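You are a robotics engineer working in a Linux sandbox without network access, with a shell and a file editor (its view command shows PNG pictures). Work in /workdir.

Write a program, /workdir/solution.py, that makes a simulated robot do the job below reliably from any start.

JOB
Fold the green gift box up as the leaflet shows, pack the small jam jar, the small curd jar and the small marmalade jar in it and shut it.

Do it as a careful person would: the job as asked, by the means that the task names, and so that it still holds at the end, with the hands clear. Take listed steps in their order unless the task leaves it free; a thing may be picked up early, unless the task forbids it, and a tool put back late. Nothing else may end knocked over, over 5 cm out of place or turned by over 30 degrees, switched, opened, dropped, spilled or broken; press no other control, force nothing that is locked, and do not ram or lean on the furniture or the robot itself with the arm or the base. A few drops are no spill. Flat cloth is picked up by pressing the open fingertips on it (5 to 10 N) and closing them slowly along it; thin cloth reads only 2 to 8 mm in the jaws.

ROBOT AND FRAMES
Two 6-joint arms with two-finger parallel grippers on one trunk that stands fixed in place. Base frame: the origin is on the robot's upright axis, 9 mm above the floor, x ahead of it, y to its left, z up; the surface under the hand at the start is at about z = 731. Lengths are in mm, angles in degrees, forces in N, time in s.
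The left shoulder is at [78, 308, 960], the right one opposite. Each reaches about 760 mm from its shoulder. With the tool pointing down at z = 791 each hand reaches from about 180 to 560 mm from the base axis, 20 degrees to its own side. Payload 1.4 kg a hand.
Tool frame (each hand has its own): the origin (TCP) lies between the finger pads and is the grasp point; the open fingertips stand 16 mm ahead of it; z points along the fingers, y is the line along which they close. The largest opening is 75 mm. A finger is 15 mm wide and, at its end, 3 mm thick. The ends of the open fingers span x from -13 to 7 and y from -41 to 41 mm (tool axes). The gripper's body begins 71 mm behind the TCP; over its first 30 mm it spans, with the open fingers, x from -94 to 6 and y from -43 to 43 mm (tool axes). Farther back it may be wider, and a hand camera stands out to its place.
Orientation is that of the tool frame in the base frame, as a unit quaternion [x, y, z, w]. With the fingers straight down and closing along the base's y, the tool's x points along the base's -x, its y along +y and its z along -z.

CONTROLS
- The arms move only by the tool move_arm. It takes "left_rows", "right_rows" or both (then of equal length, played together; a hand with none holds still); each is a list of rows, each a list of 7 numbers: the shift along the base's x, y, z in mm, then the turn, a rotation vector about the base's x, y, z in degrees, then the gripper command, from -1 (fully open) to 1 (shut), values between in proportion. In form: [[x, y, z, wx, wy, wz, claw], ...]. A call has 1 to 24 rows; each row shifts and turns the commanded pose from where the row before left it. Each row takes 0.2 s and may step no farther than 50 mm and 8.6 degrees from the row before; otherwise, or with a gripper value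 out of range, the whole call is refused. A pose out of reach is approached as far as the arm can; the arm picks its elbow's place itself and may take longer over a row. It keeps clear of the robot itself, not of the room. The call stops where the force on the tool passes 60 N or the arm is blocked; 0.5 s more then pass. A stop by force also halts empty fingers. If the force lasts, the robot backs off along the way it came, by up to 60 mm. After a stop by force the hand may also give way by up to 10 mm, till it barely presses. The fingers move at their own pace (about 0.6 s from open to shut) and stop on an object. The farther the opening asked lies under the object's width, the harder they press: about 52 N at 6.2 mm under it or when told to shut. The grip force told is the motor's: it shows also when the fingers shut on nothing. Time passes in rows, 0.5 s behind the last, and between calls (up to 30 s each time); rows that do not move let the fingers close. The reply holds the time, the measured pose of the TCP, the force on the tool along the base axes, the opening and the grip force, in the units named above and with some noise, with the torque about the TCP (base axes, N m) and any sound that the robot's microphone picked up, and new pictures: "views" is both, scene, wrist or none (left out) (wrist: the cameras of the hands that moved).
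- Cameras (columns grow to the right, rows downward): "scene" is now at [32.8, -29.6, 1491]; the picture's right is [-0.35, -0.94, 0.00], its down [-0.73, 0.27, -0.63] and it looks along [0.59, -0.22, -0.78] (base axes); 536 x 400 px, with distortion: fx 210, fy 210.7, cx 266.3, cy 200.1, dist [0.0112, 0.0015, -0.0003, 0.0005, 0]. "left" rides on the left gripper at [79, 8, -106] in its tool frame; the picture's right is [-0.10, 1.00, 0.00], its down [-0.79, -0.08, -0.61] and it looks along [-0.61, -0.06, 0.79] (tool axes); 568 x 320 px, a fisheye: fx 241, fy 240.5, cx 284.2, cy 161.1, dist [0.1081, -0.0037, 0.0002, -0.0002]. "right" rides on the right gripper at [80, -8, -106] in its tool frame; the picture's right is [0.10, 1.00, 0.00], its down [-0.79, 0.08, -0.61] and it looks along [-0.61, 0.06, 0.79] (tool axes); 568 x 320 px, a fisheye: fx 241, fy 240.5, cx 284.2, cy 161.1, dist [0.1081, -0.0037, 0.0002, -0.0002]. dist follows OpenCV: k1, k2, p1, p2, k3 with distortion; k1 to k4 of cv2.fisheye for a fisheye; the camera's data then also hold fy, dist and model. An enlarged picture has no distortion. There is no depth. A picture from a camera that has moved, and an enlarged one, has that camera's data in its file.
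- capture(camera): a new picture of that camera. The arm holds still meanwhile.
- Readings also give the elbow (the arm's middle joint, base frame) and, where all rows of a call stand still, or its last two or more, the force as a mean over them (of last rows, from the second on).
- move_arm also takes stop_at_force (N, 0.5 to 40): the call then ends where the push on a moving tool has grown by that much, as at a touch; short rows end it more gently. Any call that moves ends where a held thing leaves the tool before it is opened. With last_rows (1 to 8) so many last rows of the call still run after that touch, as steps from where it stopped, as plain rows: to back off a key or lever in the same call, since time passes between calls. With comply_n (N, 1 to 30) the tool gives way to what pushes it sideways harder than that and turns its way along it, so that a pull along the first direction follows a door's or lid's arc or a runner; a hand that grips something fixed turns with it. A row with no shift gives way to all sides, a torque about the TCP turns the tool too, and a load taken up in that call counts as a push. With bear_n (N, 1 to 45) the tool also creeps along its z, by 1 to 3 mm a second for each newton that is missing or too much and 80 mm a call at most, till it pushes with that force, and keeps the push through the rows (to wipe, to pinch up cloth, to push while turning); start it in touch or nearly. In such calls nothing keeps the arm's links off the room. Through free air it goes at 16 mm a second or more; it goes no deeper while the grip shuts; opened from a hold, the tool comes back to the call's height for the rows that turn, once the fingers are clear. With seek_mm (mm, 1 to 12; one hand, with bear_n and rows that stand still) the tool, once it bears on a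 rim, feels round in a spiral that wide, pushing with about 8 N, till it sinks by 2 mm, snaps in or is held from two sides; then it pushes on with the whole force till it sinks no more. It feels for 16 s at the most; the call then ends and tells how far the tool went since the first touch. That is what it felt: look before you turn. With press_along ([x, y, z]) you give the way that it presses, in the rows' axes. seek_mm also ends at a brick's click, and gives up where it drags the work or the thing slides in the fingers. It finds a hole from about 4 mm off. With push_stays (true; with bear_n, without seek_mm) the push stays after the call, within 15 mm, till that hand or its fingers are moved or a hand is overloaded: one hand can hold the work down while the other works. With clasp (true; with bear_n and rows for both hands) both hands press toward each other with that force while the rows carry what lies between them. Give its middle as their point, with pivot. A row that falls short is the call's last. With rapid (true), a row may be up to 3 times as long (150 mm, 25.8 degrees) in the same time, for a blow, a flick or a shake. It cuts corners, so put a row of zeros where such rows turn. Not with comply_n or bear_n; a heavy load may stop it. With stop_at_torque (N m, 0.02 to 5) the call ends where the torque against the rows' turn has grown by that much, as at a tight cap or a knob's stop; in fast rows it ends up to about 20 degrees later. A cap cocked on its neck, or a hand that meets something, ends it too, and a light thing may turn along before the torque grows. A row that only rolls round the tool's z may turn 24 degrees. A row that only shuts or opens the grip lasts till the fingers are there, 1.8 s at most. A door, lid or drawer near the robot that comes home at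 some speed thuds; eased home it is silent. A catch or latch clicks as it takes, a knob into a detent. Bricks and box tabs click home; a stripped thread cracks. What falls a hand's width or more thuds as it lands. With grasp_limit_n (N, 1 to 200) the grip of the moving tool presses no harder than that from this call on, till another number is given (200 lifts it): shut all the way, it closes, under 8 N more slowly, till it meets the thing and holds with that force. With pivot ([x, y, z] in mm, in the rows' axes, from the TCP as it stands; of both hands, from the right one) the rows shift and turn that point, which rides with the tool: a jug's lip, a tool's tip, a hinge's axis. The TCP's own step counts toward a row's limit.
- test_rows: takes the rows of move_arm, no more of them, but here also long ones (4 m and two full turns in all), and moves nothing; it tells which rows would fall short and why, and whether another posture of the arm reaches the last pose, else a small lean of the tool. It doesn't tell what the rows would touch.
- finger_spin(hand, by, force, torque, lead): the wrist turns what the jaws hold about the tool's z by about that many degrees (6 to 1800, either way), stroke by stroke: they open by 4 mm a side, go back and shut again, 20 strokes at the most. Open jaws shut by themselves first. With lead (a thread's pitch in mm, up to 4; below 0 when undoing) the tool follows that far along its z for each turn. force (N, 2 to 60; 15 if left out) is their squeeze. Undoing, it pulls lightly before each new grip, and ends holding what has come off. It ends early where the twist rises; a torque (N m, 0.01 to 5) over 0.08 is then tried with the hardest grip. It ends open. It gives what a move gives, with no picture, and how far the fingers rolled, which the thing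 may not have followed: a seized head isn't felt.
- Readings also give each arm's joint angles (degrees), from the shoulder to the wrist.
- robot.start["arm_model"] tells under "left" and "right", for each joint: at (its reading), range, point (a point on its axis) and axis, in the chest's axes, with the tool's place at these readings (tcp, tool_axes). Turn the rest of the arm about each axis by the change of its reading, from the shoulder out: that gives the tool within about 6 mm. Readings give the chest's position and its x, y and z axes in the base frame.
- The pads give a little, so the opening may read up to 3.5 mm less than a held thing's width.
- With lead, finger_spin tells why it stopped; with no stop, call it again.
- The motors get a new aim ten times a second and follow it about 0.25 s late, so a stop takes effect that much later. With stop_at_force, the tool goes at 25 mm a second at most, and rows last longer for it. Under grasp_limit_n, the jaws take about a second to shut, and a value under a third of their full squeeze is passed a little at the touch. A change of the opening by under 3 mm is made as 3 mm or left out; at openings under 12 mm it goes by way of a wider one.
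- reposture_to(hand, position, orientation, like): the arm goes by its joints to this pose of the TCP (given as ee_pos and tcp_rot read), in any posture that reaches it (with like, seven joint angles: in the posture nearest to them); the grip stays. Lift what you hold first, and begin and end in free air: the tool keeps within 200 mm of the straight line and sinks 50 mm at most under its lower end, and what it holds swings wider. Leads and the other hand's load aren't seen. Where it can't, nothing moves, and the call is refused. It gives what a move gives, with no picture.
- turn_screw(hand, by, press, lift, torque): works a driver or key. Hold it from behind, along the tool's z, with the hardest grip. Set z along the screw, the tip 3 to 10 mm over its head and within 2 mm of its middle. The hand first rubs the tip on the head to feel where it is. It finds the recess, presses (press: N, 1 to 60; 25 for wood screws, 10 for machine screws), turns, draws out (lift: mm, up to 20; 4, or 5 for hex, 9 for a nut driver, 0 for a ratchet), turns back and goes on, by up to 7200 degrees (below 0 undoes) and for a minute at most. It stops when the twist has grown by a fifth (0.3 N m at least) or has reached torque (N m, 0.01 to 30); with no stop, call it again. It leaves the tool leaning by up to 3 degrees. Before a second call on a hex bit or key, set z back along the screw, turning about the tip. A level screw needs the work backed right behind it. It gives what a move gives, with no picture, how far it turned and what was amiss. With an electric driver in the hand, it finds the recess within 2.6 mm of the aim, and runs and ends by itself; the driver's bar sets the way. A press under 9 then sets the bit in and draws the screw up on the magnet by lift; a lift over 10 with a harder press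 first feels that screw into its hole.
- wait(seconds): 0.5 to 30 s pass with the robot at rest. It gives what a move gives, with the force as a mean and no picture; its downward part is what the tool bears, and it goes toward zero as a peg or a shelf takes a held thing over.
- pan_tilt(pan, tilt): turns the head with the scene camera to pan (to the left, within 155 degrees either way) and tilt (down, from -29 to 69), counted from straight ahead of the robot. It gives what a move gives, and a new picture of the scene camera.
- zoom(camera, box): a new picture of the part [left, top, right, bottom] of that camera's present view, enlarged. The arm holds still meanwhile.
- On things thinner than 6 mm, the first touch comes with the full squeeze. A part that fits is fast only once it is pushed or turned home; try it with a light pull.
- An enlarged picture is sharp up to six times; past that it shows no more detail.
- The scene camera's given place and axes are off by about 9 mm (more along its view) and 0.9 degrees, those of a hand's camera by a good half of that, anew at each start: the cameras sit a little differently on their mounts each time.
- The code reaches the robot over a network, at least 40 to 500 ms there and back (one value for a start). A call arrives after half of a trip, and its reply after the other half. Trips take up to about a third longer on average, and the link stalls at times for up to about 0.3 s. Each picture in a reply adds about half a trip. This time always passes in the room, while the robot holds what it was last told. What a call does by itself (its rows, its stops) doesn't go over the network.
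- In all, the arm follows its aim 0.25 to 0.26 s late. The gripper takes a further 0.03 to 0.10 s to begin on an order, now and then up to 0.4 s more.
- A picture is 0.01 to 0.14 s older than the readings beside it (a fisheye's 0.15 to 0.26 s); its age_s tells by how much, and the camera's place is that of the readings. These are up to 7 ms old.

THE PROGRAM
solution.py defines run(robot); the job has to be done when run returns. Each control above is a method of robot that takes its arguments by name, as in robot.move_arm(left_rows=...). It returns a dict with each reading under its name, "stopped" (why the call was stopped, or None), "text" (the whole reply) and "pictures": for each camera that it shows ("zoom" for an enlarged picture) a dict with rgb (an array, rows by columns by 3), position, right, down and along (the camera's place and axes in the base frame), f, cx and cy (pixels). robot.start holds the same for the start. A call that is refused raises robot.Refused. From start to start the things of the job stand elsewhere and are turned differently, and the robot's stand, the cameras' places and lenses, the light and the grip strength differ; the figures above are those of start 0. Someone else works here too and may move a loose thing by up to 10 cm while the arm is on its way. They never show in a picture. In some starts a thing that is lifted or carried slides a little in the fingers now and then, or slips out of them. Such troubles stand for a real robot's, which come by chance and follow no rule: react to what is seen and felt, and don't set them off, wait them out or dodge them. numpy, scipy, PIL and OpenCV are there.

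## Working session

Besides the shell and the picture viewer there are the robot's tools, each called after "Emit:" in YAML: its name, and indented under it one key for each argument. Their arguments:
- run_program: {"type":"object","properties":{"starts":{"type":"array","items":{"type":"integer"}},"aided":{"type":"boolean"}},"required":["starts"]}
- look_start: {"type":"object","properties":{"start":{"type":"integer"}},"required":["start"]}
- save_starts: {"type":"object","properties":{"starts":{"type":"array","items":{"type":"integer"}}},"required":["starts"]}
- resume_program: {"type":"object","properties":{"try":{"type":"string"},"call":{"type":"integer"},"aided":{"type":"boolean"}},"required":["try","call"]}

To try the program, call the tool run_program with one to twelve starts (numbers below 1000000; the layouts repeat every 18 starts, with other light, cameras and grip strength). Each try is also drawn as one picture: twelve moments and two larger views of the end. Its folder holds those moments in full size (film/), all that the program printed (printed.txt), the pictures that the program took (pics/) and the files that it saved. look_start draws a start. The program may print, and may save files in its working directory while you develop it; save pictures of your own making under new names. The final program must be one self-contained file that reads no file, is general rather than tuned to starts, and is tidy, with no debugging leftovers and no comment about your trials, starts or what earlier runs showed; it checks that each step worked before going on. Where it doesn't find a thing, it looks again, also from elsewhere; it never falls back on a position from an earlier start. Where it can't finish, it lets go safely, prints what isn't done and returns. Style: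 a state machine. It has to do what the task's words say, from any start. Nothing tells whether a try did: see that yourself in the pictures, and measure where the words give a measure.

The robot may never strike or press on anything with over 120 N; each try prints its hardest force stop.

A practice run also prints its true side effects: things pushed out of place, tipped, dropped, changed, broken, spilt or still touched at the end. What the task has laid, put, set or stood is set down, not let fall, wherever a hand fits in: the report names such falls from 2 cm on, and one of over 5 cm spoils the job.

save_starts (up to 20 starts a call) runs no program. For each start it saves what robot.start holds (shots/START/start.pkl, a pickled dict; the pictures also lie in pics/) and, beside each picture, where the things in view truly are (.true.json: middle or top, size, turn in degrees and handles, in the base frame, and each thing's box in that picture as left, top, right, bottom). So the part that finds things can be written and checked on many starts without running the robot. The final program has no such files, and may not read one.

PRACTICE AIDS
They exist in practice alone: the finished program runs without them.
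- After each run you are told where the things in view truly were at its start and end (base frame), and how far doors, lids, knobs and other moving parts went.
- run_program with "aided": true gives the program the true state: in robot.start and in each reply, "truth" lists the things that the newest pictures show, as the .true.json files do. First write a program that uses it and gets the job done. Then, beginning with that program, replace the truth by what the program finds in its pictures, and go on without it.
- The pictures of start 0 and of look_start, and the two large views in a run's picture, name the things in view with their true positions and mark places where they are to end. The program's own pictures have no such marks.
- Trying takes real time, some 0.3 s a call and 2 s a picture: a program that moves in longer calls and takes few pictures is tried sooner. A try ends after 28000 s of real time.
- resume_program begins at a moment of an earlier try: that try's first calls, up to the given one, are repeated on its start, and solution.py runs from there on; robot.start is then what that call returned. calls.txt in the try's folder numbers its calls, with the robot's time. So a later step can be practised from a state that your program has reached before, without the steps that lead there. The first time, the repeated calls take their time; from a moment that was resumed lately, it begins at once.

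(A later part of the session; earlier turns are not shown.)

Emit:
run_program:
  starts: [72,74,75,76,77,78,80,81,82,83,84,87]
  aided: true

```text
start 72: the program ran to its end; ended at 1096 s after 566 calls; force stops 0; side effects: none; picture: runs/139_start72/film.png
truly, at the start (base frame, mm): green gift box middle [461.0, -157.0, 733.0], turned -66.0 degrees; small jam jar middle [639.0, 136.0, 751.0], turned -176.0 degrees; green gift box inside top [465.0, -155.0, 734.0], turned -66.0 degrees; small curd jar middle [380.0, 135.0, 751.0], turned -108.0 degrees; small marmalade jar middle [583.0, -428.0, 751.0], turned -117.0 degrees; green gift box front wall middle [385.0, -190.0, 733.0], turned to 0.0 degrees (shut 90.0, open 0.0); green gift box right front ear middle [432.0, -293.0, 733.0], turned to -0.0 degrees (shut 90.0, open 0.0); green gift box left front ear middle [341.0, -87.0, 733.0], turned to -0.0 degrees (shut 90.0, open 0.0); green gift box right outer wall middle [512.0, -271.0, 733.0], turned to -0.0 degrees (shut 90.0, open 0.0); green gift box right wall top middle [526.0, -303.0, 733.0], turned to -0.0 degrees (shut 90.0, open 0.0); green gift box right inner wall middle [540.0, -334.0, 733.0], turned to -0.0 degrees (shut 90.0, open 0.0); green gift box left outer wall middle [410.0, -42.0, 733.0], turned to -0.0 degrees (shut 90.0, open 0.0); green gift box back wall middle [537.0, -123.0, 733.0], turned to -0.0 degrees (shut 90.0, open 0.0); green gift box right back ear middle [581.0, -226.0, 733.0], turned to 0.0 degrees (shut 90.0, open 0.0); green gift box left wall top middle [396.0, -10.0, 733.0], turned to -0.0 degrees (shut 90.0, open 0.0); green gift box left inner wall middle [382.0, 21.0, 733.0], turned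 to -0.0 degrees (shut 90.0, open 0.0)
truly, at the end (base frame, mm): green gift box middle [412.0, 4.0, 733.0], turned -96.0 degrees; small jam jar middle [403.0, 5.0, 754.0], turned 103.0 degrees; green gift box inside top [416.0, 4.0, 734.0], turned -96.0 degrees; small curd jar middle [422.0, 53.0, 754.0], turned -174.0 degrees; small marmalade jar middle [409.0, -48.0, 754.0], turned -19.0 degrees; green gift box left wall top middle [422.0, 94.0, 795.0], turned to 94.3 degrees (shut 90.0, open 0.0); green gift box right wall top middle [401.0, -86.0, 795.0], turned to 93.9 degrees (shut 90.0, open 0.0); green gift box left front ear middle [393.0, 97.0, 763.0], turned to 89.4 degrees (shut 90.0, open 0.0); green gift box right front ear middle [372.0, -82.0, 763.0], turned to 89.4 degrees (shut 90.0, open 0.0); green gift box left outer wall middle [422.0, 97.0, 764.0], turned to 89.6 degrees (shut 90.0, open 0.0); green gift box right outer wall middle [401.0, -89.0, 764.0], turned to 89.6 degrees (shut 90.0, open 0.0); green gift box left inner wall middle [421.0, 90.0, 764.0], turned to 85.0 degrees (shut 90.0, open 0.0); green gift box left lid wing middle [422.0, 86.0, 770.0], turned to 89.0 degrees (shut 90.0, open 0.0); green gift box right inner wall middle [402.0, -82.0, 764.0], turned to 85.4 degrees (shut 90.0, open 0.0); green gift box right lid wing middle [404.0, -78.0, 770.0], turned to 89.0 degrees (shut 90.0, open 0.0)
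truly, parts that move: green gift box front wall turns from 90 (shut) to 0 (open) degrees: 0 at the start, 0 to 160.4 on the way, 89.2 at the end; green gift box right front ear turns from 90 (shut) to 0 (open) degrees: -0 at the start, -73.7 to 172 on the way, 89.4 at the end; green gift box left front ear turns from 90 (shut) to 0 (open) degrees: -0 at the start, -73.7 to 172 on the way, 89.4 at the end; green gift box right outer wall turns from 90 (shut) to 0 (open) degrees: -0 at the start, -0.1 to 90.4 on the way, 89.6 at the end; green gift box right wall top turns from 90 (shut) to 0 (open) degrees: -0 at the start, -0 to 97.9 on the way, 93.9 at the end; green gift box right inner wall turns from 90 (shut) to 0 (open) degrees: -0 at the start, -0 to 110.9 on the way, 85.4 at the end; green gift box left outer wall turns from 90 (shut) to 0 (open) degrees: -0 at the start, -0 to 90.4 on the way, 89.6 at the end; green gift box back wall turns from 90 (shut) to 0 (open) degrees: -0 at the start, -0.1 to 160.5 on the way, 91.2 at the end

start 74: the program ran to its end; ended at 1216 s after 553 calls; force stops 0; side effects: none; picture: runs/139_start74/film.png
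truly, at the start (base frame, mm): green gift box middle [446.0, -197.0, 733.0], turned -129.0 degrees; small jam jar middle [556.0, 102.0, 752.0], turned -146.0 degrees; green gift box inside top [449.0, -200.0, 735.0], turned -129.0 degrees; small curd jar middle [480.0, 118.0, 752.0], turned 80.0 degrees; small marmalade jar middle [563.0, -426.0, 752.0], turned -140.0 degrees; green gift box right front ear middle [312.0, -233.0, 733.0], turned to -0.0 degrees (shut 90.0, open 0.0); green gift box right wall top middle [346.0, -321.0, 733.0], turned to -0.0 degrees (shut 90.0, open 0.0); green gift box right outer wall middle [368.0, -294.0, 733.0], turned to -0.0 degrees (shut 90.0, open 0.0); green gift box right inner wall middle [324.0, -348.0, 733.0], turned to -0.0 degrees (shut 90.0, open 0.0); green gift box front wall middle [382.0, -145.0, 733.0], turned to 0.0 degrees (shut 90.0, open 0.0); green gift box right back ear middle [439.0, -336.0, 733.0], turned to 0.0 degrees (shut 90.0, open 0.0); green gift box back wall middle [511.0, -249.0, 733.0], turned to -0.0 degrees (shut 90.0, open 0.0); green gift box right lid wing middle [508.0, -382.0, 733.0], turned to 0.0 degrees (shut 90.0, open 0.0); green gift box left front ear middle [454.0, -58.0, 733.0], turned to -0.0 degrees (shut 90.0, open 0.0); green gift box lid middle [574.0, -301.0, 733.0], turned to -0.0 degrees (shut 90.0, open 0.0); green gift box left outer wall middle [525.0, -100.0, 733.0], turned to -0.0 degrees (shut 90.0, open 0.0)
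truly, at the end (base frame, mm): green gift box middle [414.0, -2.0, 733.0], turned -89.0 degrees; small jam jar middle [414.0, 50.0, 755.0], turned 148.0 degrees; green gift box inside top [418.0, -2.0, 735.0], turned -89.0 degrees; small curd jar middle [406.0, -1.0, 755.0], turned 13.0 degrees; small marmalade jar middle [419.0, -52.0, 755.0], turned -34.0 degrees; green gift box left wall top middle [413.0, 88.0, 796.0], turned to 94.0 degrees (shut 90.0, open 0.0); green gift box right wall top middle [415.0, -93.0, 796.0], turned to 93.7 degrees (shut 90.0, open 0.0); green gift box left front ear middle [384.0, 88.0, 764.0], turned to 89.4 degrees (shut 90.0, open 0.0); green gift box right front ear middle [386.0, -93.0, 764.0], turned to 89.4 degrees (shut 90.0, open 0.0); green gift box left outer wall middle [413.0, 91.0, 765.0], turned to 89.6 degrees (shut 90.0, open 0.0); green gift box right outer wall middle [415.0, -96.0, 765.0], turned to 89.6 degrees (shut 90.0, open 0.0); green gift box left inner wall middle [413.0, 84.0, 765.0], turned to 85.3 degrees (shut 90.0, open 0.0); green gift box left lid wing middle [415.0, 80.0, 771.0], turned to 89.0 degrees (shut 90.0, open 0.0)
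truly, parts that move: green gift box right front ear turns from 90 (shut) to 0 (open) degrees: -0 at the start, -71 to 172 on the way, 89.4 at the end; green gift box right wall top turns from 90 (shut) to 0 (open) degrees: -0 at the start, -0.1 to 94 on the way, 93.7 at the end; green gift box right outer wall turns from 90 (shut) to 0 (open) degrees: -0 at the start, -0 to 90.4 on the way, 89.6 at the end; green gift box right inner wall turns from 90 (shut) to 0 (open) degrees: -0 at the start, -0 to 110.8 on the way, 85.6 at the end; green gift box front wall turns from 90 (shut) to 0 (open) degrees: 0 at the start, 0 to 159.9 on the way, 89.2 at the end; green gift box right back ear turns from 90 (shut) to 0 (open) degrees: 0 at the start, -56.6 to 172 on the way, 89.4 at the end; green gift box back wall turns from 90 (shut) to 0 (open) degrees: -0 at the start, -0.1 to 155.7 on the way, 91.2 at the end; green gift box right lid wing turns from 90 (shut) to 0 (open) degrees: 0 at the start, 0 to 145.8 on the way, 89 at the end
Trying to fold the tuck flap: the right hand has missed the card.

start 75: the program ran to its end; ended at 1353 s after 646 calls; force stops 0; side effects: none; picture: runs/139_start75/film.png
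truly, at the start (base frame, mm): green gift box middle [482.0, 21.0, 738.0], turned -122.0 degrees; small jam jar middle [439.0, 210.0, 757.0], turned -19.0 degrees; green gift box inside top [485.0, 19.0, 740.0], turned -122.0 degrees; small curd jar middle [487.0, 298.0, 757.0], turned 15.0 degrees; small marmalade jar middle [463.0, -326.0, 757.0], turned -56.0 degrees; green gift box right front ear middle [353.0, -31.0, 738.0], turned to -0.0 degrees (shut 90.0, open 0.0); green gift box right wall top middle [397.0, -115.0, 738.0], turned to -0.0 degrees (shut 90.0, open 0.0); green gift box right inner wall middle [379.0, -144.0, 738.0], turned to -0.0 degrees (shut 90.0, open 0.0); green gift box right outer wall middle [416.0, -85.0, 738.0], turned to -0.0 degrees (shut 90.0, open 0.0); green gift box left front ear middle [472.0, 160.0, 738.0], turned to -0.0 degrees (shut 90.0, open 0.0); green gift box front wall middle [412.0, 65.0, 738.0], turned to 0.0 degrees (shut 90.0, open 0.0); green gift box right back ear middle [492.0, -118.0, 738.0], turned to 0.0 degrees (shut 90.0, open 0.0); green gift box left outer wall middle [548.0, 127.0, 738.0], turned to -0.0 degrees (shut 90.0, open 0.0); green gift box left wall top middle [566.0, 157.0, 738.0], turned to -0.0 degrees (shut 90.0, open 0.0); green gift box left inner wall middle [584.0, 186.0, 738.0], turned to -0.0 degrees (shut 90.0, open 0.0); green gift box back wall middle [552.0, -23.0, 738.0], turned to -0.0 degrees (shut 90.0, open 0.0)
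truly, at the end (base frame, mm): green gift box middle [432.0, 4.0, 738.0], turned -89.0 degrees; small jam jar middle [428.0, 56.0, 760.0], turned -96.0 degrees; green gift box inside top [436.0, 4.0, 740.0], turned -89.0 degrees; small curd jar middle [418.0, 6.0, 760.0], turned -75.0 degrees; green gift box left wall top middle [430.0, 94.0, 801.0], turned to 94.2 degrees (shut 90.0, open 0.0); green gift box left front ear middle [401.0, 94.0, 768.0], turned to 89.4 degrees (shut 90.0, open 0.0); green gift box left outer wall middle [430.0, 98.0, 770.0], turned to 89.6 degrees (shut 90.0, open 0.0); green gift box right wall top middle [434.0, -86.0, 801.0], turned to 94.1 degrees (shut 90.0, open 0.0); green gift box left inner wall middle [430.0, 91.0, 770.0], turned to 85.2 degrees (shut 90.0, open 0.0)
truly, parts that move: green gift box right front ear turns from 90 (shut) to 0 (open) degrees: -0 at the start, -62.4 to 172 on the way, 89.4 at the end; green gift box right wall top turns from 90 (shut) to 0 (open) degrees: -0 at the start, -0 to 95.2 on the way, 94.1 at the end; green gift box right inner wall turns from 90 (shut) to 0 (open) degrees: -0 at the start, -0 to 111.6 on the way, 85.3 at the end; green gift box right outer wall turns from 90 (shut) to 0 (open) degrees: -0 at the start, -0.6 to 90.4 on the way, 89.6 at the end; green gift box left front ear turns from 90 (shut) to 0 (open) degrees: -0 at the start, -62.4 to 171.9 on the way, 89.4 at the end; green gift box front wall turns from 90 (shut) to 0 (open) degrees: 0 at the start, 0 to 157.6 on the way, 89.2 at the end; green gift box right back ear turns from 90 (shut) to 0 (open) degrees: 0 at the start, -75.8 to 172 on the way, 89.4 at the end; green gift box left outer wall turns from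 90 (shut) to 0 (open) degrees: -0 at the start, -0 to 90.4 on the way, 89.6 at the end
Trying to lower the lid with its wings inside: the right hand can't reach its place.
Trying to find the box again: the box doesn't look as it should.
Trying to find the box again: the box isn't in view.
Trying to turn the box to the front: the box doesn't look as it should.
Trying to press the lid home: the lid panel stands at 73 degrees.

start 76: the program ran to its end; ended at 684 s after 420 calls; force stops 0; side effects: none; picture: runs/139_start76/film.png
truly, at the start (base frame, mm): green gift box middle [460.0, -85.0, 741.0], turned -89.0 degrees; small jam jar middle [441.0, 240.0, 760.0], turned -112.0 degrees; green gift box inside top [464.0, -85.0, 743.0], turned -89.0 degrees; small curd jar middle [686.0, 20.0, 760.0], turned 138.0 degrees; small marmalade jar middle [667.0, -355.0, 760.0], turned 85.0 degrees; green gift box left front ear middle [376.0, 25.0, 741.0], turned to 0.0 degrees (shut 90.0, open 0.0); green gift box right front ear middle [382.0, -200.0, 741.0], turned to 0.0 degrees (shut 90.0, open 0.0); green gift box left wall top middle [456.0, 74.0, 741.0], turned to 0.0 degrees (shut 90.0, open 0.0); green gift box left inner wall middle [456.0, 108.0, 741.0], turned to 0.0 degrees (shut 90.0, open 0.0); green gift box left outer wall middle [457.0, 40.0, 741.0], turned to 0.0 degrees (shut 90.0, open 0.0); green gift box front wall middle [378.0, -88.0, 741.0], turned to 0.0 degrees (shut 90.0, open 0.0); green gift box right outer wall middle [464.0, -210.0, 741.0], turned to 0.0 degrees (shut 90.0, open 0.0); green gift box right wall top middle [464.0, -245.0, 741.0], turned to 0.0 degrees (shut 90.0, open 0.0); green gift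 box right inner wall middle [465.0, -279.0, 741.0], turned to 0.0 degrees (shut 90.0, open 0.0); green gift box left back ear middle [539.0, 29.0, 741.0], turned to 0.0 degrees (shut 90.0, open 0.0); green gift box right back ear middle [545.0, -196.0, 741.0], turned to 0.0 degrees (shut 90.0, open 0.0)
truly, at the end (base frame, mm): green gift box middle [356.0, -182.0, 741.0], turned 176.0 degrees; small jam jar middle [435.0, 418.0, 760.0], turned -85.0 degrees; green gift box inside top [356.0, -186.0, 743.0], turned 176.0 degrees; small curd jar middle [650.0, 282.0, 760.0], turned 161.0 degrees; small marmalade jar middle [667.0, -355.0, 760.0], turned 85.0 degrees; green gift box front wall middle [362.0, -99.0, 741.0], turned to 0.0 degrees (shut 90.0, open 0.0); green gift box right front ear middle [250.0, -92.0, 741.0], turned to 0.2 degrees (shut 90.0, open 0.0); green gift box left front ear middle [474.0, -108.0, 741.0], turned to 0.3 degrees (shut 90.0, open 0.0); green gift box right outer wall middle [232.0, -173.0, 741.0], turned to -0.3 degrees (shut 90.0, open 0.0); green gift box right wall top middle [197.0, -170.0, 741.0], turned to -0.1 degrees (shut 90.0, open 0.0); green gift box left outer wall middle [481.0, -191.0, 741.0], turned to 0.0 degrees (shut 90.0, open 0.0); green gift box back wall middle [350.0, -265.0, 741.0], turned to -0.0 degrees (shut 90.0, open 0.0); green gift box right inner wall middle [163.0, -168.0, 741.0], turned to -0.1 degrees (shut 90.0, open 0.0); green gift box left wall top middle [516.0, -193.0, 741.0], turned to 0.0 degrees (shut 90.0, open 0.0); green gift box right back ear middle [238.0, -255.0, 741.0], turned to 0.1 degrees (shut 90.0, open 0.0); green gift box left back ear middle [463.0, -271.0, 742.0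], turned to 0.6 degrees (shut 90.0, open 0.0)
truly, parts that move: green gift box left front ear turns from 90 (shut) to 0 (open) degrees: 0 at the start, 0 to 0.3 on the way, 0.3 at the end; green gift box right front ear turns from 90 (shut) to 0 (open) degrees: 0 at the start, 0 to 0.2 on the way, 0.2 at the end; green gift box left wall top turns from 90 (shut) to 0 (open) degrees: 0 at the start, 0 to 0.1 on the way, 0 at the end; green gift box left inner wall turns from 90 (shut) to 0 (open) degrees: 0 at the start, 0 to 0 on the way, 0 at the end; green gift box left outer wall turns from 90 (shut) to 0 (open) degrees: 0 at the start, 0 to 0.2 on the way, 0 at the end; green gift box front wall turns from 90 (shut) to 0 (open) degrees: 0 at the start, 0 to 10.7 on the way, 0 at the end; green gift box right outer wall turns from 90 (shut) to 0 (open) degrees: 0 at the start, -0.4 to 0.1 on the way, -0.3 at the end; green gift box right wall top turns from 90 (shut) to 0 (open) degrees: 0 at the start, -0.1 to 0 on the way, -0.1 at the end
Trying to lift the blank's edges off the table: the box doesn't look as it should.
Trying to lift the blank's edges off the table: the front panel stands at 1 degrees.
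Trying to lift the blank's edges off the table: the front panel stands at 1 degrees.
Trying to lift the blank's edges off the table: the front panel stands at 1 degrees.

start 77: the program ran to its end; ended at 554 s after 390 calls; force stops 0; side effects: none; picture: runs/139_start77/film.png
truly, at the start (base frame, mm): green gift box middle [425.0, 128.0, 737.0], turned 39.0 degrees; small jam jar middle [357.0, 434.0, 755.0], turned 6.0 degrees; green gift box inside top [422.0, 131.0, 738.0], turned 39.0 degrees; small curd jar middle [539.0, 411.0, 755.0], turned 66.0 degrees; small marmalade jar middle [448.0, -106.0, 755.0], turned -112.0 degrees; green gift box left inner wall middle [274.0, 7.0, 737.0], turned to -0.0 degrees (shut 90.0, open 0.0); green gift box left wall top middle [300.0, 28.0, 737.0], turned to -0.0 degrees (shut 90.0, open 0.0); green gift box left outer wall middle [327.0, 50.0, 737.0], turned to -0.0 degrees (shut 90.0, open 0.0); green gift box left front ear middle [388.0, -6.0, 737.0], turned to -0.0 degrees (shut 90.0, open 0.0); green gift box left back ear middle [286.0, 121.0, 737.0], turned to 0.0 degrees (shut 90.0, open 0.0); green gift box left lid wing middle [240.0, 190.0, 737.0], turned to 0.0 degrees (shut 90.0, open 0.0); green gift box lid middle [321.0, 256.0, 737.0], turned to -0.0 degrees (shut 90.0, open 0.0); green gift box tuck flap middle [273.0, 317.0, 737.0], turned to -0.0 degrees (shut 90.0, open 0.0); green gift box front wall middle [477.0, 64.0, 737.0], turned to 0.0 degrees (shut 90.0, open 0.0); green gift box back wall middle [372.0, 193.0, 737.0], turned to -0.0 degrees (shut 90.0, open 0.0); green gift box right lid wing middle [403.0, 322.0, 737.0], turned to 0.0 degrees (shut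 90.0, open 0.0)
truly, at the end (base frame, mm): green gift box middle [392.0, -119.0, 737.0], turned -174.0 degrees; small jam jar middle [357.0, 434.0, 755.0], turned 6.0 degrees; green gift box inside top [392.0, -123.0, 738.0], turned -174.0 degrees; small curd jar middle [539.0, 411.0, 755.0], turned 66.0 degrees; small marmalade jar middle [627.0, -267.0, 755.0], turned -136.0 degrees; green gift box front wall middle [383.0, -37.0, 737.0], turned to 0.0 degrees (shut 90.0, open 0.0); green gift box right front ear middle [271.0, -50.0, 737.0], turned to 0.3 degrees (shut 90.0, open 0.0); green gift box left front ear middle [494.0, -26.0, 737.0], turned to 0.6 degrees (shut 90.0, open 0.0); green gift box right outer wall middle [267.0, -133.0, 737.0], turned to 0.0 degrees (shut 90.0, open 0.0); green gift box left outer wall middle [516.0, -105.0, 737.0], turned to 0.0 degrees (shut 90.0, open 0.0); green gift box right wall top middle [233.0, -137.0, 737.0], turned to -0.1 degrees (shut 90.0, open 0.0); green gift box left wall top middle [551.0, -101.0, 737.0], turned to 0.1 degrees (shut 90.0, open 0.0); green gift box back wall middle [401.0, -202.0, 737.0], turned to -0.0 degrees (shut 90.0, open 0.0); green gift box right inner wall middle [199.0, -140.0, 737.0], turned to -0.1 degrees (shut 90.0, open 0.0); green gift box left inner wall middle [584.0, -98.0, 737.0], turned to 0.0 degrees (shut 90.0, open 0.0); green gift box right back ear middle [289.0, -212.0, 737.0], turned to 0.0 degrees (shut 90.0, open 0.0)
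truly, parts that move: green gift box left inner wall turns from 90 (shut) to 0 (open) degrees: -0 at the start, -0 to -0 on the way, 0 at the end; green gift box left wall top turns from 90 (shut) to 0 (open) degrees: -0 at the start, -0 to 0.1 on the way, 0.1 at the end; green gift box left outer wall turns from 90 (shut) to 0 (open) degrees: -0 at the start, -0 to 0.1 on the way, 0 at the end; green gift box left front ear turns from 90 (shut) to 0 (open) degrees: -0 at the start, -0 to 0.6 on the way, 0.6 at the end; green gift box left back ear turns from 90 (shut) to 0 (open) degrees: 0 at the start, 0 to 0.1 on the way, 0.1 at the end; green gift box left lid wing turns from 90 (shut) to 0 (open) degrees: 0 at the start, 0 to 0 on the way, 0 at the end; green gift box lid turns from 90 (shut) to 0 (open) degrees: -0 at the start, -0 to -0 on the way, 0 at the end; green gift box tuck flap turns from 90 (shut) to 0 (open) degrees: -0 at the start, -0 to -0 on the way, 0 at the end
Trying to lift the blank's edges off the table: the box doesn't look as it should.
Trying to lift the blank's edges off the table: the box doesn't look as it should.
Trying to lift the blank's edges off the table: the box doesn't look as it should.
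Trying to lift the blank's edges off the table: the box doesn't look as it should.

start 78: the program ran to its end; ended at 849 s after 540 calls; force stops 0; side effects: none; picture: runs/139_start78/film.png
truly, at the start (base frame, mm): green gift box middle [460.0, -132.0, 741.0], turned -88.0 degrees; small jam jar middle [658.0, 65.0, 760.0], turned -49.0 degrees; green gift box inside top [464.0, -132.0, 743.0], turned -88.0 degrees; small curd jar middle [429.0, 149.0, 760.0], turned -6.0 degrees; small marmalade jar middle [346.0, -348.0, 760.0], turned -61.0 degrees; green gift box front wall middle [377.0, -136.0, 741.0], turned to 0.0 degrees (shut 90.0, open 0.0); green gift box right front ear middle [382.0, -248.0, 741.0], turned to -0.0 degrees (shut 90.0, open 0.0); green gift box right outer wall middle [464.0, -257.0, 741.0], turned to -0.0 degrees (shut 90.0, open 0.0); green gift box right wall top middle [466.0, -292.0, 741.0], turned to -0.0 degrees (shut 90.0, open 0.0); green gift box left front ear middle [374.0, -23.0, 741.0], turned to -0.0 degrees (shut 90.0, open 0.0); green gift box right inner wall middle [467.0, -326.0, 741.0], turned to -0.0 degrees (shut 90.0, open 0.0); green gift box right back ear middle [545.0, -242.0, 741.0], turned to 0.0 degrees (shut 90.0, open 0.0); green gift box back wall middle [543.0, -129.0, 741.0], turned to -0.0 degrees (shut 90.0, open 0.0); green gift box left outer wall middle [455.0, -8.0, 741.0], turned to -0.0 degrees (shut 90.0, open 0.0); green gift box left wall top middle [453.0, 27.0, 741.0], turned to -0.0 degrees (shut 90.0, open 0.0); green gift box left back ear middle [537.0, -17.0, 741.0], turned to 0.0 degrees (shut 90.0, open 0.0)
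truly, at the end (base frame, mm): green gift box middle [390.0, -122.0, 741.0], turned 174.0 degrees; small jam jar middle [683.0, 235.0, 760.0], turned -34.0 degrees; green gift box inside top [389.0, -126.0, 743.0], turned 174.0 degrees; small curd jar middle [605.0, 335.0, 760.0], turned 29.0 degrees; small marmalade jar middle [341.0, -457.0, 760.0], turned -79.0 degrees; green gift box front wall middle [398.0, -40.0, 746.0], turned to 8.3 degrees (shut 90.0, open 0.0); green gift box right front ear middle [286.0, -30.0, 746.0], turned to 0.0 degrees (shut 90.0, open 0.0); green gift box left front ear middle [510.0, -53.0, 746.0], turned to 0.0 degrees (shut 90.0, open 0.0); green gift box right outer wall middle [265.0, -109.0, 741.0], turned to 0.2 degrees (shut 90.0, open 0.0); green gift box right wall top middle [231.0, -106.0, 741.0], turned to 0.3 degrees (shut 90.0, open 0.0); green gift box left outer wall middle [514.0, -135.0, 741.0], turned to 0.3 degrees (shut 90.0, open 0.0); green gift box right inner wall middle [197.0, -102.0, 742.0], turned to 0.2 degrees (shut 90.0, open 0.0); green gift box back wall middle [381.0, -205.0, 741.0], turned to -0.1 degrees (shut 90.0, open 0.0); green gift box right back ear middle [269.0, -192.0, 741.0], turned to 0.0 degrees (shut 90.0, open 0.0); green gift box left wall top middle [549.0, -139.0, 742.0], turned to -0.1 degrees (shut 90.0, open 0.0); green gift box left back ear middle [493.0, -215.0, 741.0], turned to 0.1 degrees (shut 90.0, open 0.0)
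truly, parts that move: green gift box front wall turns from 90 (shut) to 0 (open) degrees: 0 at the start, 0 to 29.1 on the way, 8.3 at the end; green gift box right front ear turns from 90 (shut) to 0 (open) degrees: -0 at the start, -0 to -0 on the way, 0 at the end; green gift box right outer wall turns from 90 (shut) to 0 (open) degrees: -0 at the start, -0.4 to 0.3 on the way, 0.2 at the end; green gift box right wall top turns from 90 (shut) to 0 (open) degrees: -0 at the start, -0 to 0.3 on the way, 0.3 at the end; green gift box left front ear turns from 90 (shut) to 0 (open) degrees: -0 at the start, -0 to 0.1 on the way, 0 at the end; green gift box right inner wall turns from 90 (shut) to 0 (open) degrees: -0 at the start, -0 to 0.2 on the way, 0.2 at the end; green gift box right back ear turns from 90 (shut) to 0 (open) degrees: 0 at the start, 0 to 0.6 on the way, 0 at the end; green gift box back wall turns from 90 (shut) to 0 (open) degrees: -0 at the start, -0.4 to -0 on the way, -0.1 at the end
Trying to lift the blank's edges off the table: the front panel stands at 5 degrees.
Trying to lift the blank's edges off the table: the front panel stands at 8 degrees.
Trying to lift the blank's edges off the table: the front panel stands at 9 degrees.
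Trying to lift the blank's edges off the table: the front panel stands at 9 degrees.

start 80: the program ran to its end; ended at 1614 s after 905 calls; force stops 0; side effects: none; picture: runs/139_start80/film.png
truly, at the start (base frame, mm): green gift box middle [406.0, -49.0, 736.0], turned -120.0 degrees; small jam jar middle [627.0, 232.0, 754.0], turned -98.0 degrees; green gift box inside top [409.0, -51.0, 737.0], turned -120.0 degrees; small curd jar middle [550.0, 155.0, 754.0], turned 148.0 degrees; small marmalade jar middle [455.0, -306.0, 754.0], turned -94.0 degrees; green gift box right outer wall middle [344.0, -157.0, 736.0], turned to -0.0 degrees (shut 90.0, open 0.0); green gift box right wall top middle [327.0, -187.0, 736.0], turned to -0.0 degrees (shut 90.0, open 0.0); green gift box right inner wall middle [310.0, -217.0, 736.0], turned to -0.0 degrees (shut 90.0, open 0.0); green gift box right back ear middle [421.0, -187.0, 736.0], turned to 0.0 degrees (shut 90.0, open 0.0); green gift box right front ear middle [279.0, -106.0, 736.0], turned to -0.0 degrees (shut 90.0, open 0.0); green gift box right lid wing middle [497.0, -221.0, 736.0], turned to 0.0 degrees (shut 90.0, open 0.0); green gift box back wall middle [478.0, -90.0, 736.0], turned to -0.0 degrees (shut 90.0, open 0.0); green gift box front wall middle [334.0, -8.0, 736.0], turned to 0.0 degrees (shut 90.0, open 0.0); green gift box lid middle [549.0, -130.0, 736.0], turned to -0.0 degrees (shut 90.0, open 0.0); green gift box left back ear middle [533.0, 9.0, 736.0], turned to 0.0 degrees (shut 90.0, open 0.0); green gift box tuck flap middle [616.0, -169.0, 736.0], turned to -0.0 degrees (shut 90.0, open 0.0)
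truly, at the end (base frame, mm): green gift box middle [405.0, 19.0, 736.0], turned -92.0 degrees; small jam jar middle [394.0, 20.0, 757.0], turned 179.0 degrees; green gift box inside top [409.0, 19.0, 737.0], turned -92.0 degrees; small curd jar middle [401.0, 71.0, 757.0], turned 75.0 degrees; small marmalade jar middle [405.0, -30.0, 757.0], turned -3.0 degrees; green gift box left wall top middle [408.0, 109.0, 798.0], turned to 93.7 degrees (shut 90.0, open 0.0); green gift box left front ear middle [378.0, 110.0, 766.0], turned to 89.4 degrees (shut 90.0, open 0.0); green gift box left outer wall middle [408.0, 112.0, 767.0], turned to 89.6 degrees (shut 90.0, open 0.0); green gift box left inner wall middle [407.0, 105.0, 768.0], turned to 85.6 degrees (shut 90.0, open 0.0); green gift box left lid wing middle [409.0, 101.0, 773.0], turned to 89.0 degrees (shut 90.0, open 0.0); green gift box right wall top middle [402.0, -71.0, 799.0], turned to 93.0 degrees (shut 90.0, open 0.0); green gift box right front ear middle [373.0, -70.0, 766.0], turned to 89.4 degrees (shut 90.0, open 0.0); green gift box right outer wall middle [402.0, -75.0, 767.0], turned to 89.6 degrees (shut 90.0, open 0.0)
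truly, parts that move: green gift box right outer wall turns from 90 (shut) to 0 (open) degrees: -0 at the start, -0.1 to 90.4 on the way, 89.6 at the end; green gift box right wall top turns from 90 (shut) to 0 (open) degrees: -0 at the start, -0 to 95.1 on the way, 93 at the end; green gift box right inner wall turns from 90 (shut) to 0 (open) degrees: -0 at the start, -0 to 107.6 on the way, 86.4 at the end; green gift box right back ear turns from 90 (shut) to 0 (open) degrees: 0 at the start, -30.4 to 167.9 on the way, 89.5 at the end; green gift box right front ear turns from 90 (shut) to 0 (open) degrees: -0 at the start, -77.1 to 172 on the way, 89.4 at the end; green gift box right lid wing turns from 90 (shut) to 0 (open) degrees: 0 at the start, -0.1 to 145.1 on the way, 89 at the end; green gift box back wall turns from 90 (shut) to 0 (open) degrees: -0 at the start, -0.1 to 148.1 on the way, 91.2 at the end; green gift box front wall turns from 90 (shut) to 0 (open) degrees: 0 at the start, 0 to 161 on the way, 89.2 at the end
Trying to lift the blank's edges off the table: the front panel stands at 6 degrees.
Trying to lift the blank's edges off the table: the front panel stands at 7 degrees.
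Trying to lift the blank's edges off the table: the front panel stands at 8 degrees.

start 81: the program ran to its end; ended at 995 s after 530 calls; force stops 0; side effects: none; picture: runs/139_start81/film.png
truly, at the start (base frame, mm): green gift box middle [476.0, -100.0, 748.0], turned -149.0 degrees; small jam jar middle [593.0, 214.0, 766.0], turned -138.0 degrees; green gift box inside top [478.0, -104.0, 749.0], turned -149.0 degrees; small curd jar middle [416.0, 123.0, 766.0], turned -156.0 degrees; small marmalade jar middle [462.0, -362.0, 766.0], turned 13.0 degrees; green gift box right wall top middle [339.0, -183.0, 748.0], turned to -0.0 degrees (shut 90.0, open 0.0); green gift box right inner wall middle [310.0, -200.0, 748.0], turned to -0.0 degrees (shut 90.0, open 0.0); green gift box right back ear middle [421.0, -228.0, 748.0], turned to 0.0 degrees (shut 90.0, open 0.0); green gift box right outer wall middle [369.0, -165.0, 748.0], turned to -0.0 degrees (shut 90.0, open 0.0); green gift box right lid wing middle [471.0, -295.0, 748.0], turned to 0.0 degrees (shut 90.0, open 0.0); green gift box right front ear middle [337.0, -88.0, 748.0], turned to -0.0 degrees (shut 90.0, open 0.0); green gift box back wall middle [519.0, -171.0, 748.0], turned to -0.0 degrees (shut 90.0, open 0.0); green gift box lid middle [561.0, -241.0, 748.0], turned to -0.0 degrees (shut 90.0, open 0.0); green gift box front wall middle [433.0, -29.0, 748.0], turned to 0.0 degrees (shut 90.0, open 0.0); green gift box tuck flap middle [601.0, -308.0, 748.0], turned to -0.0 degrees (shut 90.0, open 0.0); green gift box left back ear middle [614.0, -112.0, 748.0], turned to 0.0 degrees (shut 90.0, open 0.0)
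truly, at the end (base frame, mm): green gift box middle [413.0, 11.0, 748.0], turned -90.0 degrees; small jam jar middle [416.0, 15.0, 769.0], turned 143.0 degrees; green gift box inside top [417.0, 11.0, 749.0], turned -90.0 degrees; small curd jar middle [429.0, 61.0, 769.0], turned 135.0 degrees; small marmalade jar middle [423.0, -39.0, 769.0], turned 120.0 degrees; green gift box left wall top middle [413.0, 101.0, 811.0], turned to 94.2 degrees (shut 90.0, open 0.0); green gift box left front ear middle [383.0, 101.0, 778.0], turned to 89.4 degrees (shut 90.0, open 0.0); green gift box right wall top middle [413.0, -79.0, 811.0], turned to 93.4 degrees (shut 90.0, open 0.0); green gift box left outer wall middle [413.0, 105.0, 780.0], turned to 89.6 degrees (shut 90.0, open 0.0); green gift box right front ear middle [383.0, -79.0, 778.0], turned to 89.4 degrees (shut 90.0, open 0.0); green gift box left inner wall middle [413.0, 97.0, 780.0], turned to 85.2 degrees (shut 90.0, open 0.0); green gift box left lid wing middle [414.0, 93.0, 786.0], turned to 89.0 degrees (shut 90.0, open 0.0)
truly, parts that move: green gift box right wall top turns from 90 (shut) to 0 (open) degrees: -0 at the start, -0 to 98.4 on the way, 93.4 at the end; green gift box right inner wall turns from 90 (shut) to 0 (open) degrees: -0 at the start, -0 to 110.9 on the way, 85.9 at the end; green gift box right back ear turns from 90 (shut) to 0 (open) degrees: 0 at the start, -66.6 to 171.7 on the way, 89.5 at the end; green gift box right outer wall turns from 90 (shut) to 0 (open) degrees: -0 at the start, -0 to 90.4 on the way, 89.6 at the end; green gift box right lid wing turns from 90 (shut) to 0 (open) degrees: 0 at the start, 0 to 146.3 on the way, 89 at the end; green gift box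 right front ear turns from 90 (shut) to 0 (open) degrees: -0 at the start, -74.4 to 172 on the way, 89.4 at the end; green gift box back wall turns from 90 (shut) to 0 (open) degrees: -0 at the start, -0.1 to 158.9 on the way, 91.2 at the end; green gift box lid turns from 90 (shut) to 0 (open) degrees: -0 at the start, -67.6 to 91.5 on the way, 91.5 at the end

start 82: the program ran to its end; ended at 1133 s after 589 calls; force stops 0; side effects: none; picture: runs/139_start82/film.png
truly, at the start (base frame, mm): green gift box middle [378.0, 13.0, 750.0], turned -66.0 degrees; small jam jar middle [547.0, 221.0, 768.0], turned -179.0 degrees; green gift box inside top [381.0, 14.0, 751.0], turned -66.0 degrees; small curd jar middle [448.0, 307.0, 768.0], turned 30.0 degrees; small marmalade jar middle [609.0, -188.0, 768.0], turned 60.0 degrees; green gift box left inner wall middle [298.0, 189.0, 750.0], turned to -0.0 degrees (shut 90.0, open 0.0); green gift box right front ear middle [350.0, -124.0, 750.0], turned to -0.0 degrees (shut 90.0, open 0.0); green gift box left wall top middle [312.0, 158.0, 750.0], turned to -0.0 degrees (shut 90.0, open 0.0); green gift box front wall middle [302.0, -22.0, 750.0], turned to 0.0 degrees (shut 90.0, open 0.0); green gift box left outer wall middle [326.0, 126.0, 750.0], turned to -0.0 degrees (shut 90.0, open 0.0); green gift box left back ear middle [406.0, 149.0, 750.0], turned to 0.0 degrees (shut 90.0, open 0.0); green gift box right outer wall middle [429.0, -101.0, 750.0], turned to -0.0 degrees (shut 90.0, open 0.0); green gift box right wall top middle [444.0, -133.0, 750.0], turned to -0.0 degrees (shut 90.0, open 0.0); green gift box left front ear middle [257.0, 81.0, 750.0], turned to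 -0.0 degrees (shut 90.0, open 0.0); green gift box right inner wall middle [458.0, -164.0, 750.0], turned to -0.0 degrees (shut 90.0, open 0.0); green gift box left lid wing middle [484.0, 176.0, 750.0], turned to 0.0 degrees (shut 90.0, open 0.0)
truly, at the end (base frame, mm): green gift box middle [415.0, 5.0, 750.0], turned -91.0 degrees; small jam jar middle [412.0, 3.0, 771.0], turned 96.0 degrees; green gift box inside top [419.0, 5.0, 751.0], turned -91.0 degrees; small curd jar middle [422.0, 55.0, 771.0], turned -61.0 degrees; green gift box left wall top middle [417.0, 96.0, 812.0], turned to 93.8 degrees (shut 90.0, open 0.0); green gift box right wall top middle [414.0, -85.0, 812.0], turned to 93.8 degrees (shut 90.0, open 0.0); green gift box left front ear middle [387.0, 96.0, 780.0], turned to 89.4 degrees (shut 90.0, open 0.0); green gift box right front ear middle [385.0, -84.0, 780.0], turned to 89.4 degrees (shut 90.0, open 0.0); green gift box left outer wall middle [417.0, 99.0, 781.0], turned to 89.6 degrees (shut 90.0, open 0.0); green gift box right outer wall middle [414.0, -88.0, 781.0], turned to 89.6 degrees (shut 90.0, open 0.0); green gift box left inner wall middle [417.0, 92.0, 782.0], turned to 85.6 degrees (shut 90.0, open 0.0); green gift box left lid wing middle [418.0, 88.0, 787.0], turned to 89.0 degrees (shut 90.0, open 0.0)
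truly, parts that move: green gift box left inner wall turns from 90 (shut) to 0 (open) degrees: -0 at the start, -0 to 110.8 on the way, 85.6 at the end; green gift box right front ear turns from 90 (shut) to 0 (open) degrees: -0 at the start, -73.8 to 172 on the way, 89.4 at the end; green gift box left wall top turns from 90 (shut) to 0 (open) degrees: -0 at the start, -0 to 96.5 on the way, 93.8 at the end; green gift box front wall turns from 90 (shut) to 0 (open) degrees: 0 at the start, 0 to 160.6 on the way, 89.2 at the end; green gift box left outer wall turns from 90 (shut) to 0 (open) degrees: -0 at the start, -0 to 90.4 on the way, 89.6 at the end; green gift box left back ear turns from 90 (shut) to 0 (open) degrees: 0 at the start, -66.2 to 156 on the way, 89.5 at the end; green gift box right outer wall turns from 90 (shut) to 0 (open) degrees: -0 at the start, -0.2 to 90.4 on the way, 89.6 at the end; green gift box right wall top turns from 90 (shut) to 0 (open) degrees: -0 at the start, -0 to 98.5 on the way, 93.8 at the end

start 83: the program ran to its end; ended at 1062 s after 530 calls; force stops 0; side effects: none; picture: runs/139_start83/film.png
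truly, at the start (base frame, mm): green gift box middle [405.0, 220.0, 733.0], turned 92.0 degrees; small jam jar middle [177.0, 507.0, 751.0], turned -39.0 degrees; green gift box inside top [401.0, 220.0, 734.0], turned 92.0 degrees; small curd jar middle [273.0, 519.0, 751.0], turned 24.0 degrees; small marmalade jar middle [306.0, 60.0, 751.0], turned -60.0 degrees; green gift box left lid wing middle [244.0, 110.0, 733.0], turned to 0.0 degrees (shut 90.0, open 0.0); green gift box left back ear middle [327.0, 105.0, 733.0], turned to 0.0 degrees (shut 90.0, open 0.0); green gift box left inner wall middle [411.0, 26.0, 733.0], turned to -0.0 degrees (shut 90.0, open 0.0); green gift box left wall top middle [410.0, 60.0, 733.0], turned to -0.0 degrees (shut 90.0, open 0.0); green gift box right back ear middle [321.0, 330.0, 733.0], turned to 0.0 degrees (shut 90.0, open 0.0); green gift box left outer wall middle [409.0, 95.0, 733.0], turned to -0.0 degrees (shut 90.0, open 0.0); green gift box right lid wing middle [238.0, 320.0, 733.0], turned to 0.0 degrees (shut 90.0, open 0.0); green gift box back wall middle [322.0, 218.0, 733.0], turned to -0.0 degrees (shut 90.0, open 0.0); green gift box lid middle [241.0, 215.0, 733.0], turned to -0.0 degrees (shut 90.0, open 0.0); green gift box right outer wall middle [402.0, 345.0, 733.0], turned to -0.0 degrees (shut 90.0, open 0.0); green gift box right wall top middle [401.0, 380.0, 733.0], turned to -0.0 degrees (shut 90.0, open 0.0)
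truly, at the end (base frame, mm): green gift box middle [389.0, -8.0, 733.0], turned -92.0 degrees; small jam jar middle [382.0, -8.0, 754.0], turned 167.0 degrees; green gift box inside top [393.0, -8.0, 734.0], turned -92.0 degrees; small curd jar middle [393.0, -58.0, 754.0], turned -114.0 degrees; small marmalade jar middle [396.0, 42.0, 754.0], turned -109.0 degrees; green gift box right wall top middle [386.0, -98.0, 796.0], turned to 93.6 degrees (shut 90.0, open 0.0); green gift box right front ear middle [357.0, -97.0, 763.0], turned to 89.4 degrees (shut 90.0, open 0.0); green gift box right outer wall middle [386.0, -102.0, 765.0], turned to 89.6 degrees (shut 90.0, open 0.0); green gift box right inner wall middle [386.0, -95.0, 765.0], turned to 85.7 degrees (shut 90.0, open 0.0); green gift box right lid wing middle [388.0, -91.0, 771.0], turned to 89.0 degrees (shut 90.0, open 0.0); green gift box left wall top middle [393.0, 82.0, 796.0], turned to 94.5 degrees (shut 90.0, open 0.0); green gift box left front ear middle [364.0, 83.0, 763.0], turned to 89.4 degrees (shut 90.0, open 0.0); green gift box left outer wall middle [393.0, 85.0, 765.0], turned to 89.6 degrees (shut 90.0, open 0.0); green gift box left inner wall middle [393.0, 78.0, 765.0], turned to 84.8 degrees (shut 90.0, open 0.0)
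truly, parts that move: green gift box left lid wing turns from 90 (shut) to 0 (open) degrees: 0 at the start, -1.5 to 145 on the way, 89 at the end; green gift box left back ear turns from 90 (shut) to 0 (open) degrees: 0 at the start, -46.6 to 162.4 on the way, 89.5 at the end; green gift box left inner wall turns from 90 (shut) to 0 (open) degrees: -0 at the start, -0 to 111.9 on the way, 84.8 at the end; green gift box left wall top turns from 90 (shut) to 0 (open) degrees: -0 at the start, -0 to 98 on the way, 94.5 at the end; green gift box right back ear turns from 90 (shut) to 0 (open) degrees: 0 at the start, -46.6 to 171.8 on the way, 89.5 at the end; green gift box left outer wall turns from 90 (shut) to 0 (open) degrees: -0 at the start, -0 to 90.4 on the way, 89.6 at the end; green gift box right lid wing turns from 90 (shut) to 0 (open) degrees: 0 at the start, 0 to 147.6 on the way, 89 at the end; green gift box back wall turns from 90 (shut) to 0 (open) degrees: -0 at the start, -0 to 152.6 on the way, 91.2 at the end

start 84: the program ran to its end; ended at 1252 s after 699 calls; force stops 0; side effects: none; picture: runs/139_start84/film.png
truly, at the start (base frame, mm): green gift box middle [408.0, 139.0, 745.0], turned -102.0 degrees; small jam jar middle [386.0, 398.0, 763.0], turned 126.0 degrees; green gift box inside top [412.0, 138.0, 746.0], turned -102.0 degrees; small curd jar middle [572.0, 314.0, 763.0], turned 104.0 degrees; small marmalade jar middle [629.0, -123.0, 763.0], turned 110.0 degrees; green gift box right front ear middle [304.0, 46.0, 745.0], turned to -0.0 degrees (shut 90.0, open 0.0); green gift box right inner wall middle [367.0, -51.0, 745.0], turned to -0.0 degrees (shut 90.0, open 0.0); green gift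 box right wall top middle [374.0, -18.0, 745.0], turned to -0.0 degrees (shut 90.0, open 0.0); green gift box right outer wall middle [381.0, 16.0, 745.0], turned to -0.0 degrees (shut 90.0, open 0.0); green gift box right back ear middle [464.0, 11.0, 745.0], turned to 0.0 degrees (shut 90.0, open 0.0); green gift box front wall middle [327.0, 156.0, 745.0], turned to 0.0 degrees (shut 90.0, open 0.0); green gift box left front ear middle [352.0, 266.0, 745.0], turned to -0.0 degrees (shut 90.0, open 0.0); green gift box left wall top middle [441.0, 295.0, 745.0], turned to -0.0 degrees (shut 90.0, open 0.0); green gift box left outer wall middle [434.0, 261.0, 745.0], turned to -0.0 degrees (shut 90.0, open 0.0); green gift box left inner wall middle [448.0, 328.0, 745.0], turned to -0.0 degrees (shut 90.0, open 0.0); green gift box back wall middle [489.0, 121.0, 745.0], turned to -0.0 degrees (shut 90.0, open 0.0)
truly, at the end (base frame, mm): green gift box middle [408.0, 17.0, 745.0], turned -94.0 degrees; small jam jar middle [416.0, 69.0, 766.0], turned 19.0 degrees; green gift box inside top [412.0, 16.0, 746.0], turned -94.0 degrees; small curd jar middle [402.0, 20.0, 766.0], turned 10.0 degrees; small marmalade jar middle [409.0, -36.0, 766.0], turned -180.0 degrees; green gift box left wall top middle [413.0, 107.0, 807.0], turned to 93.7 degrees (shut 90.0, open 0.0); green gift box left front ear middle [384.0, 108.0, 775.0], turned to 89.4 degrees (shut 90.0, open 0.0); green gift box right wall top middle [402.0, -73.0, 807.0], turned to 94.1 degrees (shut 90.0, open 0.0); green gift box left outer wall middle [413.0, 110.0, 776.0], turned to 89.6 degrees (shut 90.0, open 0.0); green gift box right front ear middle [373.0, -72.0, 775.0], turned to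 89.4 degrees (shut 90.0, open 0.0); green gift box right outer wall middle [402.0, -77.0, 776.0], turned to 89.6 degrees (shut 90.0, open 0.0); green gift box left inner wall middle [413.0, 103.0, 777.0], turned to 85.7 degrees (shut 90.0, open 0.0); green gift box left lid wing middle [414.0, 99.0, 783.0], turned to 89.0 degrees (shut 90.0, open 0.0)
truly, parts that move: green gift box right front ear turns from 90 (shut) to 0 (open) degrees: -0 at the start, -78.2 to 172 on the way, 89.4 at the end; green gift box right inner wall turns from 90 (shut) to 0 (open) degrees: -0 at the start, -0 to 106.7 on the way, 85.3 at the end; green gift box right wall top turns from 90 (shut) to 0 (open) degrees: -0 at the start, -0 to 98.9 on the way, 94.1 at the end; green gift box right outer wall turns from 90 (shut) to 0 (open) degrees: -0 at the start, -0.4 to 90.4 on the way, 89.6 at the end; green gift box right back ear turns from 90 (shut) to 0 (open) degrees: 0 at the start, -78 to 172 on the way, 89.5 at the end; green gift box front wall turns from 90 (shut) to 0 (open) degrees: 0 at the start, 0 to 161.4 on the way, 89.2 at the end; green gift box left front ear turns from 90 (shut) to 0 (open) degrees: -0 at the start, -78.2 to 171.9 on the way, 89.4 at the end; green gift box left wall top turns from 90 (shut) to 0 (open) degrees: -0 at the start, -0 to 99 on the way, 93.7 at the end
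Trying to lift the blank's edges off the table: the front panel stands at 10 degrees.
Trying to lift the blank's edges off the table: the front panel stands at 11 degrees.

start 87: the program ran to its end; ended at 1052 s after 509 calls; force stops 0; side effects: none; picture: runs/139_start87/film.png
truly, at the start (base frame, mm): green gift box middle [447.0, 20.0, 744.0], turned -137.0 degrees; small jam jar middle [277.0, 358.0, 763.0], turned 53.0 degrees; green gift box inside top [450.0, 17.0, 746.0], turned -137.0 degrees; small curd jar middle [466.0, 349.0, 763.0], turned 54.0 degrees; small marmalade jar middle [543.0, -266.0, 763.0], turned -79.0 degrees; green gift box right wall top middle [330.0, -88.0, 744.0], turned to -0.0 degrees (shut 90.0, open 0.0); green gift box right inner wall middle [305.0, -111.0, 744.0], turned to -0.0 degrees (shut 90.0, open 0.0); green gift box right outer wall middle [356.0, -65.0, 744.0], turned to -0.0 degrees (shut 90.0, open 0.0); green gift box right front ear middle [309.0, 4.0, 744.0], turned to -0.0 degrees (shut 90.0, open 0.0); green gift box right back ear middle [420.0, -116.0, 744.0], turned to 0.0 degrees (shut 90.0, open 0.0); green gift box right lid wing middle [482.0, -172.0, 744.0], turned to 0.0 degrees (shut 90.0, open 0.0); green gift box front wall middle [391.0, 81.0, 744.0], turned to 0.0 degrees (shut 90.0, open 0.0); green gift box back wall middle [504.0, -41.0, 744.0], turned to -0.0 degrees (shut 90.0, open 0.0); green gift box lid middle [559.0, -101.0, 744.0], turned to -0.0 degrees (shut 90.0, open 0.0); green gift box left front ear middle [474.0, 156.0, 744.0], turned to -0.0 degrees (shut 90.0, open 0.0); green gift box left back ear middle [585.0, 37.0, 744.0], turned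 to 0.0 degrees (shut 90.0, open 0.0)
truly, at the end (base frame, mm): green gift box middle [392.0, 3.0, 744.0], turned -92.0 degrees; small jam jar middle [388.0, 3.0, 766.0], turned -53.0 degrees; green gift box inside top [396.0, 3.0, 746.0], turned -92.0 degrees; small curd jar middle [400.0, 54.0, 766.0], turned -43.0 degrees; small marmalade jar middle [397.0, -42.0, 766.0], turned 6.0 degrees; green gift box left wall top middle [395.0, 93.0, 807.0], turned to 93.8 degrees (shut 90.0, open 0.0); green gift box left front ear middle [365.0, 94.0, 774.0], turned to 89.4 degrees (shut 90.0, open 0.0); green gift box right wall top middle [389.0, -87.0, 807.0], turned to 93.1 degrees (shut 90.0, open 0.0); green gift box left outer wall middle [395.0, 97.0, 776.0], turned to 89.6 degrees (shut 90.0, open 0.0); green gift box right front ear middle [360.0, -86.0, 774.0], turned to 89.4 degrees (shut 90.0, open 0.0); green gift box left inner wall middle [395.0, 90.0, 776.0], turned to 85.5 degrees (shut 90.0, open 0.0); green gift box right outer wall middle [389.0, -90.0, 776.0], turned to 89.6 degrees (shut 90.0, open 0.0); green gift box left lid wing middle [396.0, 86.0, 782.0], turned to 89.0 degrees (shut 90.0, open 0.0); green gift box right inner wall middle [389.0, -83.0, 776.0], turned to 86.2 degrees (shut 90.0, open 0.0); green gift box right lid wing middle [391.0, -79.0, 782.0], turned to 89.0 degrees (shut 90.0, open 0.0)
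truly, parts that move: green gift box right wall top turns from 90 (shut) to 0 (open) degrees: -0 at the start, -0 to 93.2 on the way, 93.1 at the end; green gift box right inner wall turns from 90 (shut) to 0 (open) degrees: -0 at the start, -0 to 107.6 on the way, 86.2 at the end; green gift box right outer wall turns from 90 (shut) to 0 (open) degrees: -0 at the start, -0 to 90.4 on the way, 89.6 at the end; green gift box right front ear turns from 90 (shut) to 0 (open) degrees: -0 at the start, -74.9 to 172 on the way, 89.4 at the end; green gift box right back ear turns from 90 (shut) to 0 (open) degrees: 0 at the start, -77.8 to 172 on the way, 89.5 at the end; green gift box right lid wing turns from 90 (shut) to 0 (open) degrees: 0 at the start, 0 to 148 on the way, 89 at the end; green gift box front wall turns from 90 (shut) to 0 (open) degrees: 0 at the start, 0 to 160.7 on the way, 89.2 at the end; green gift box back wall turns from 90 (shut) to 0 (open) degrees: -0 at the start, -0 to 161.3 on the way, 91.2 at the end
```

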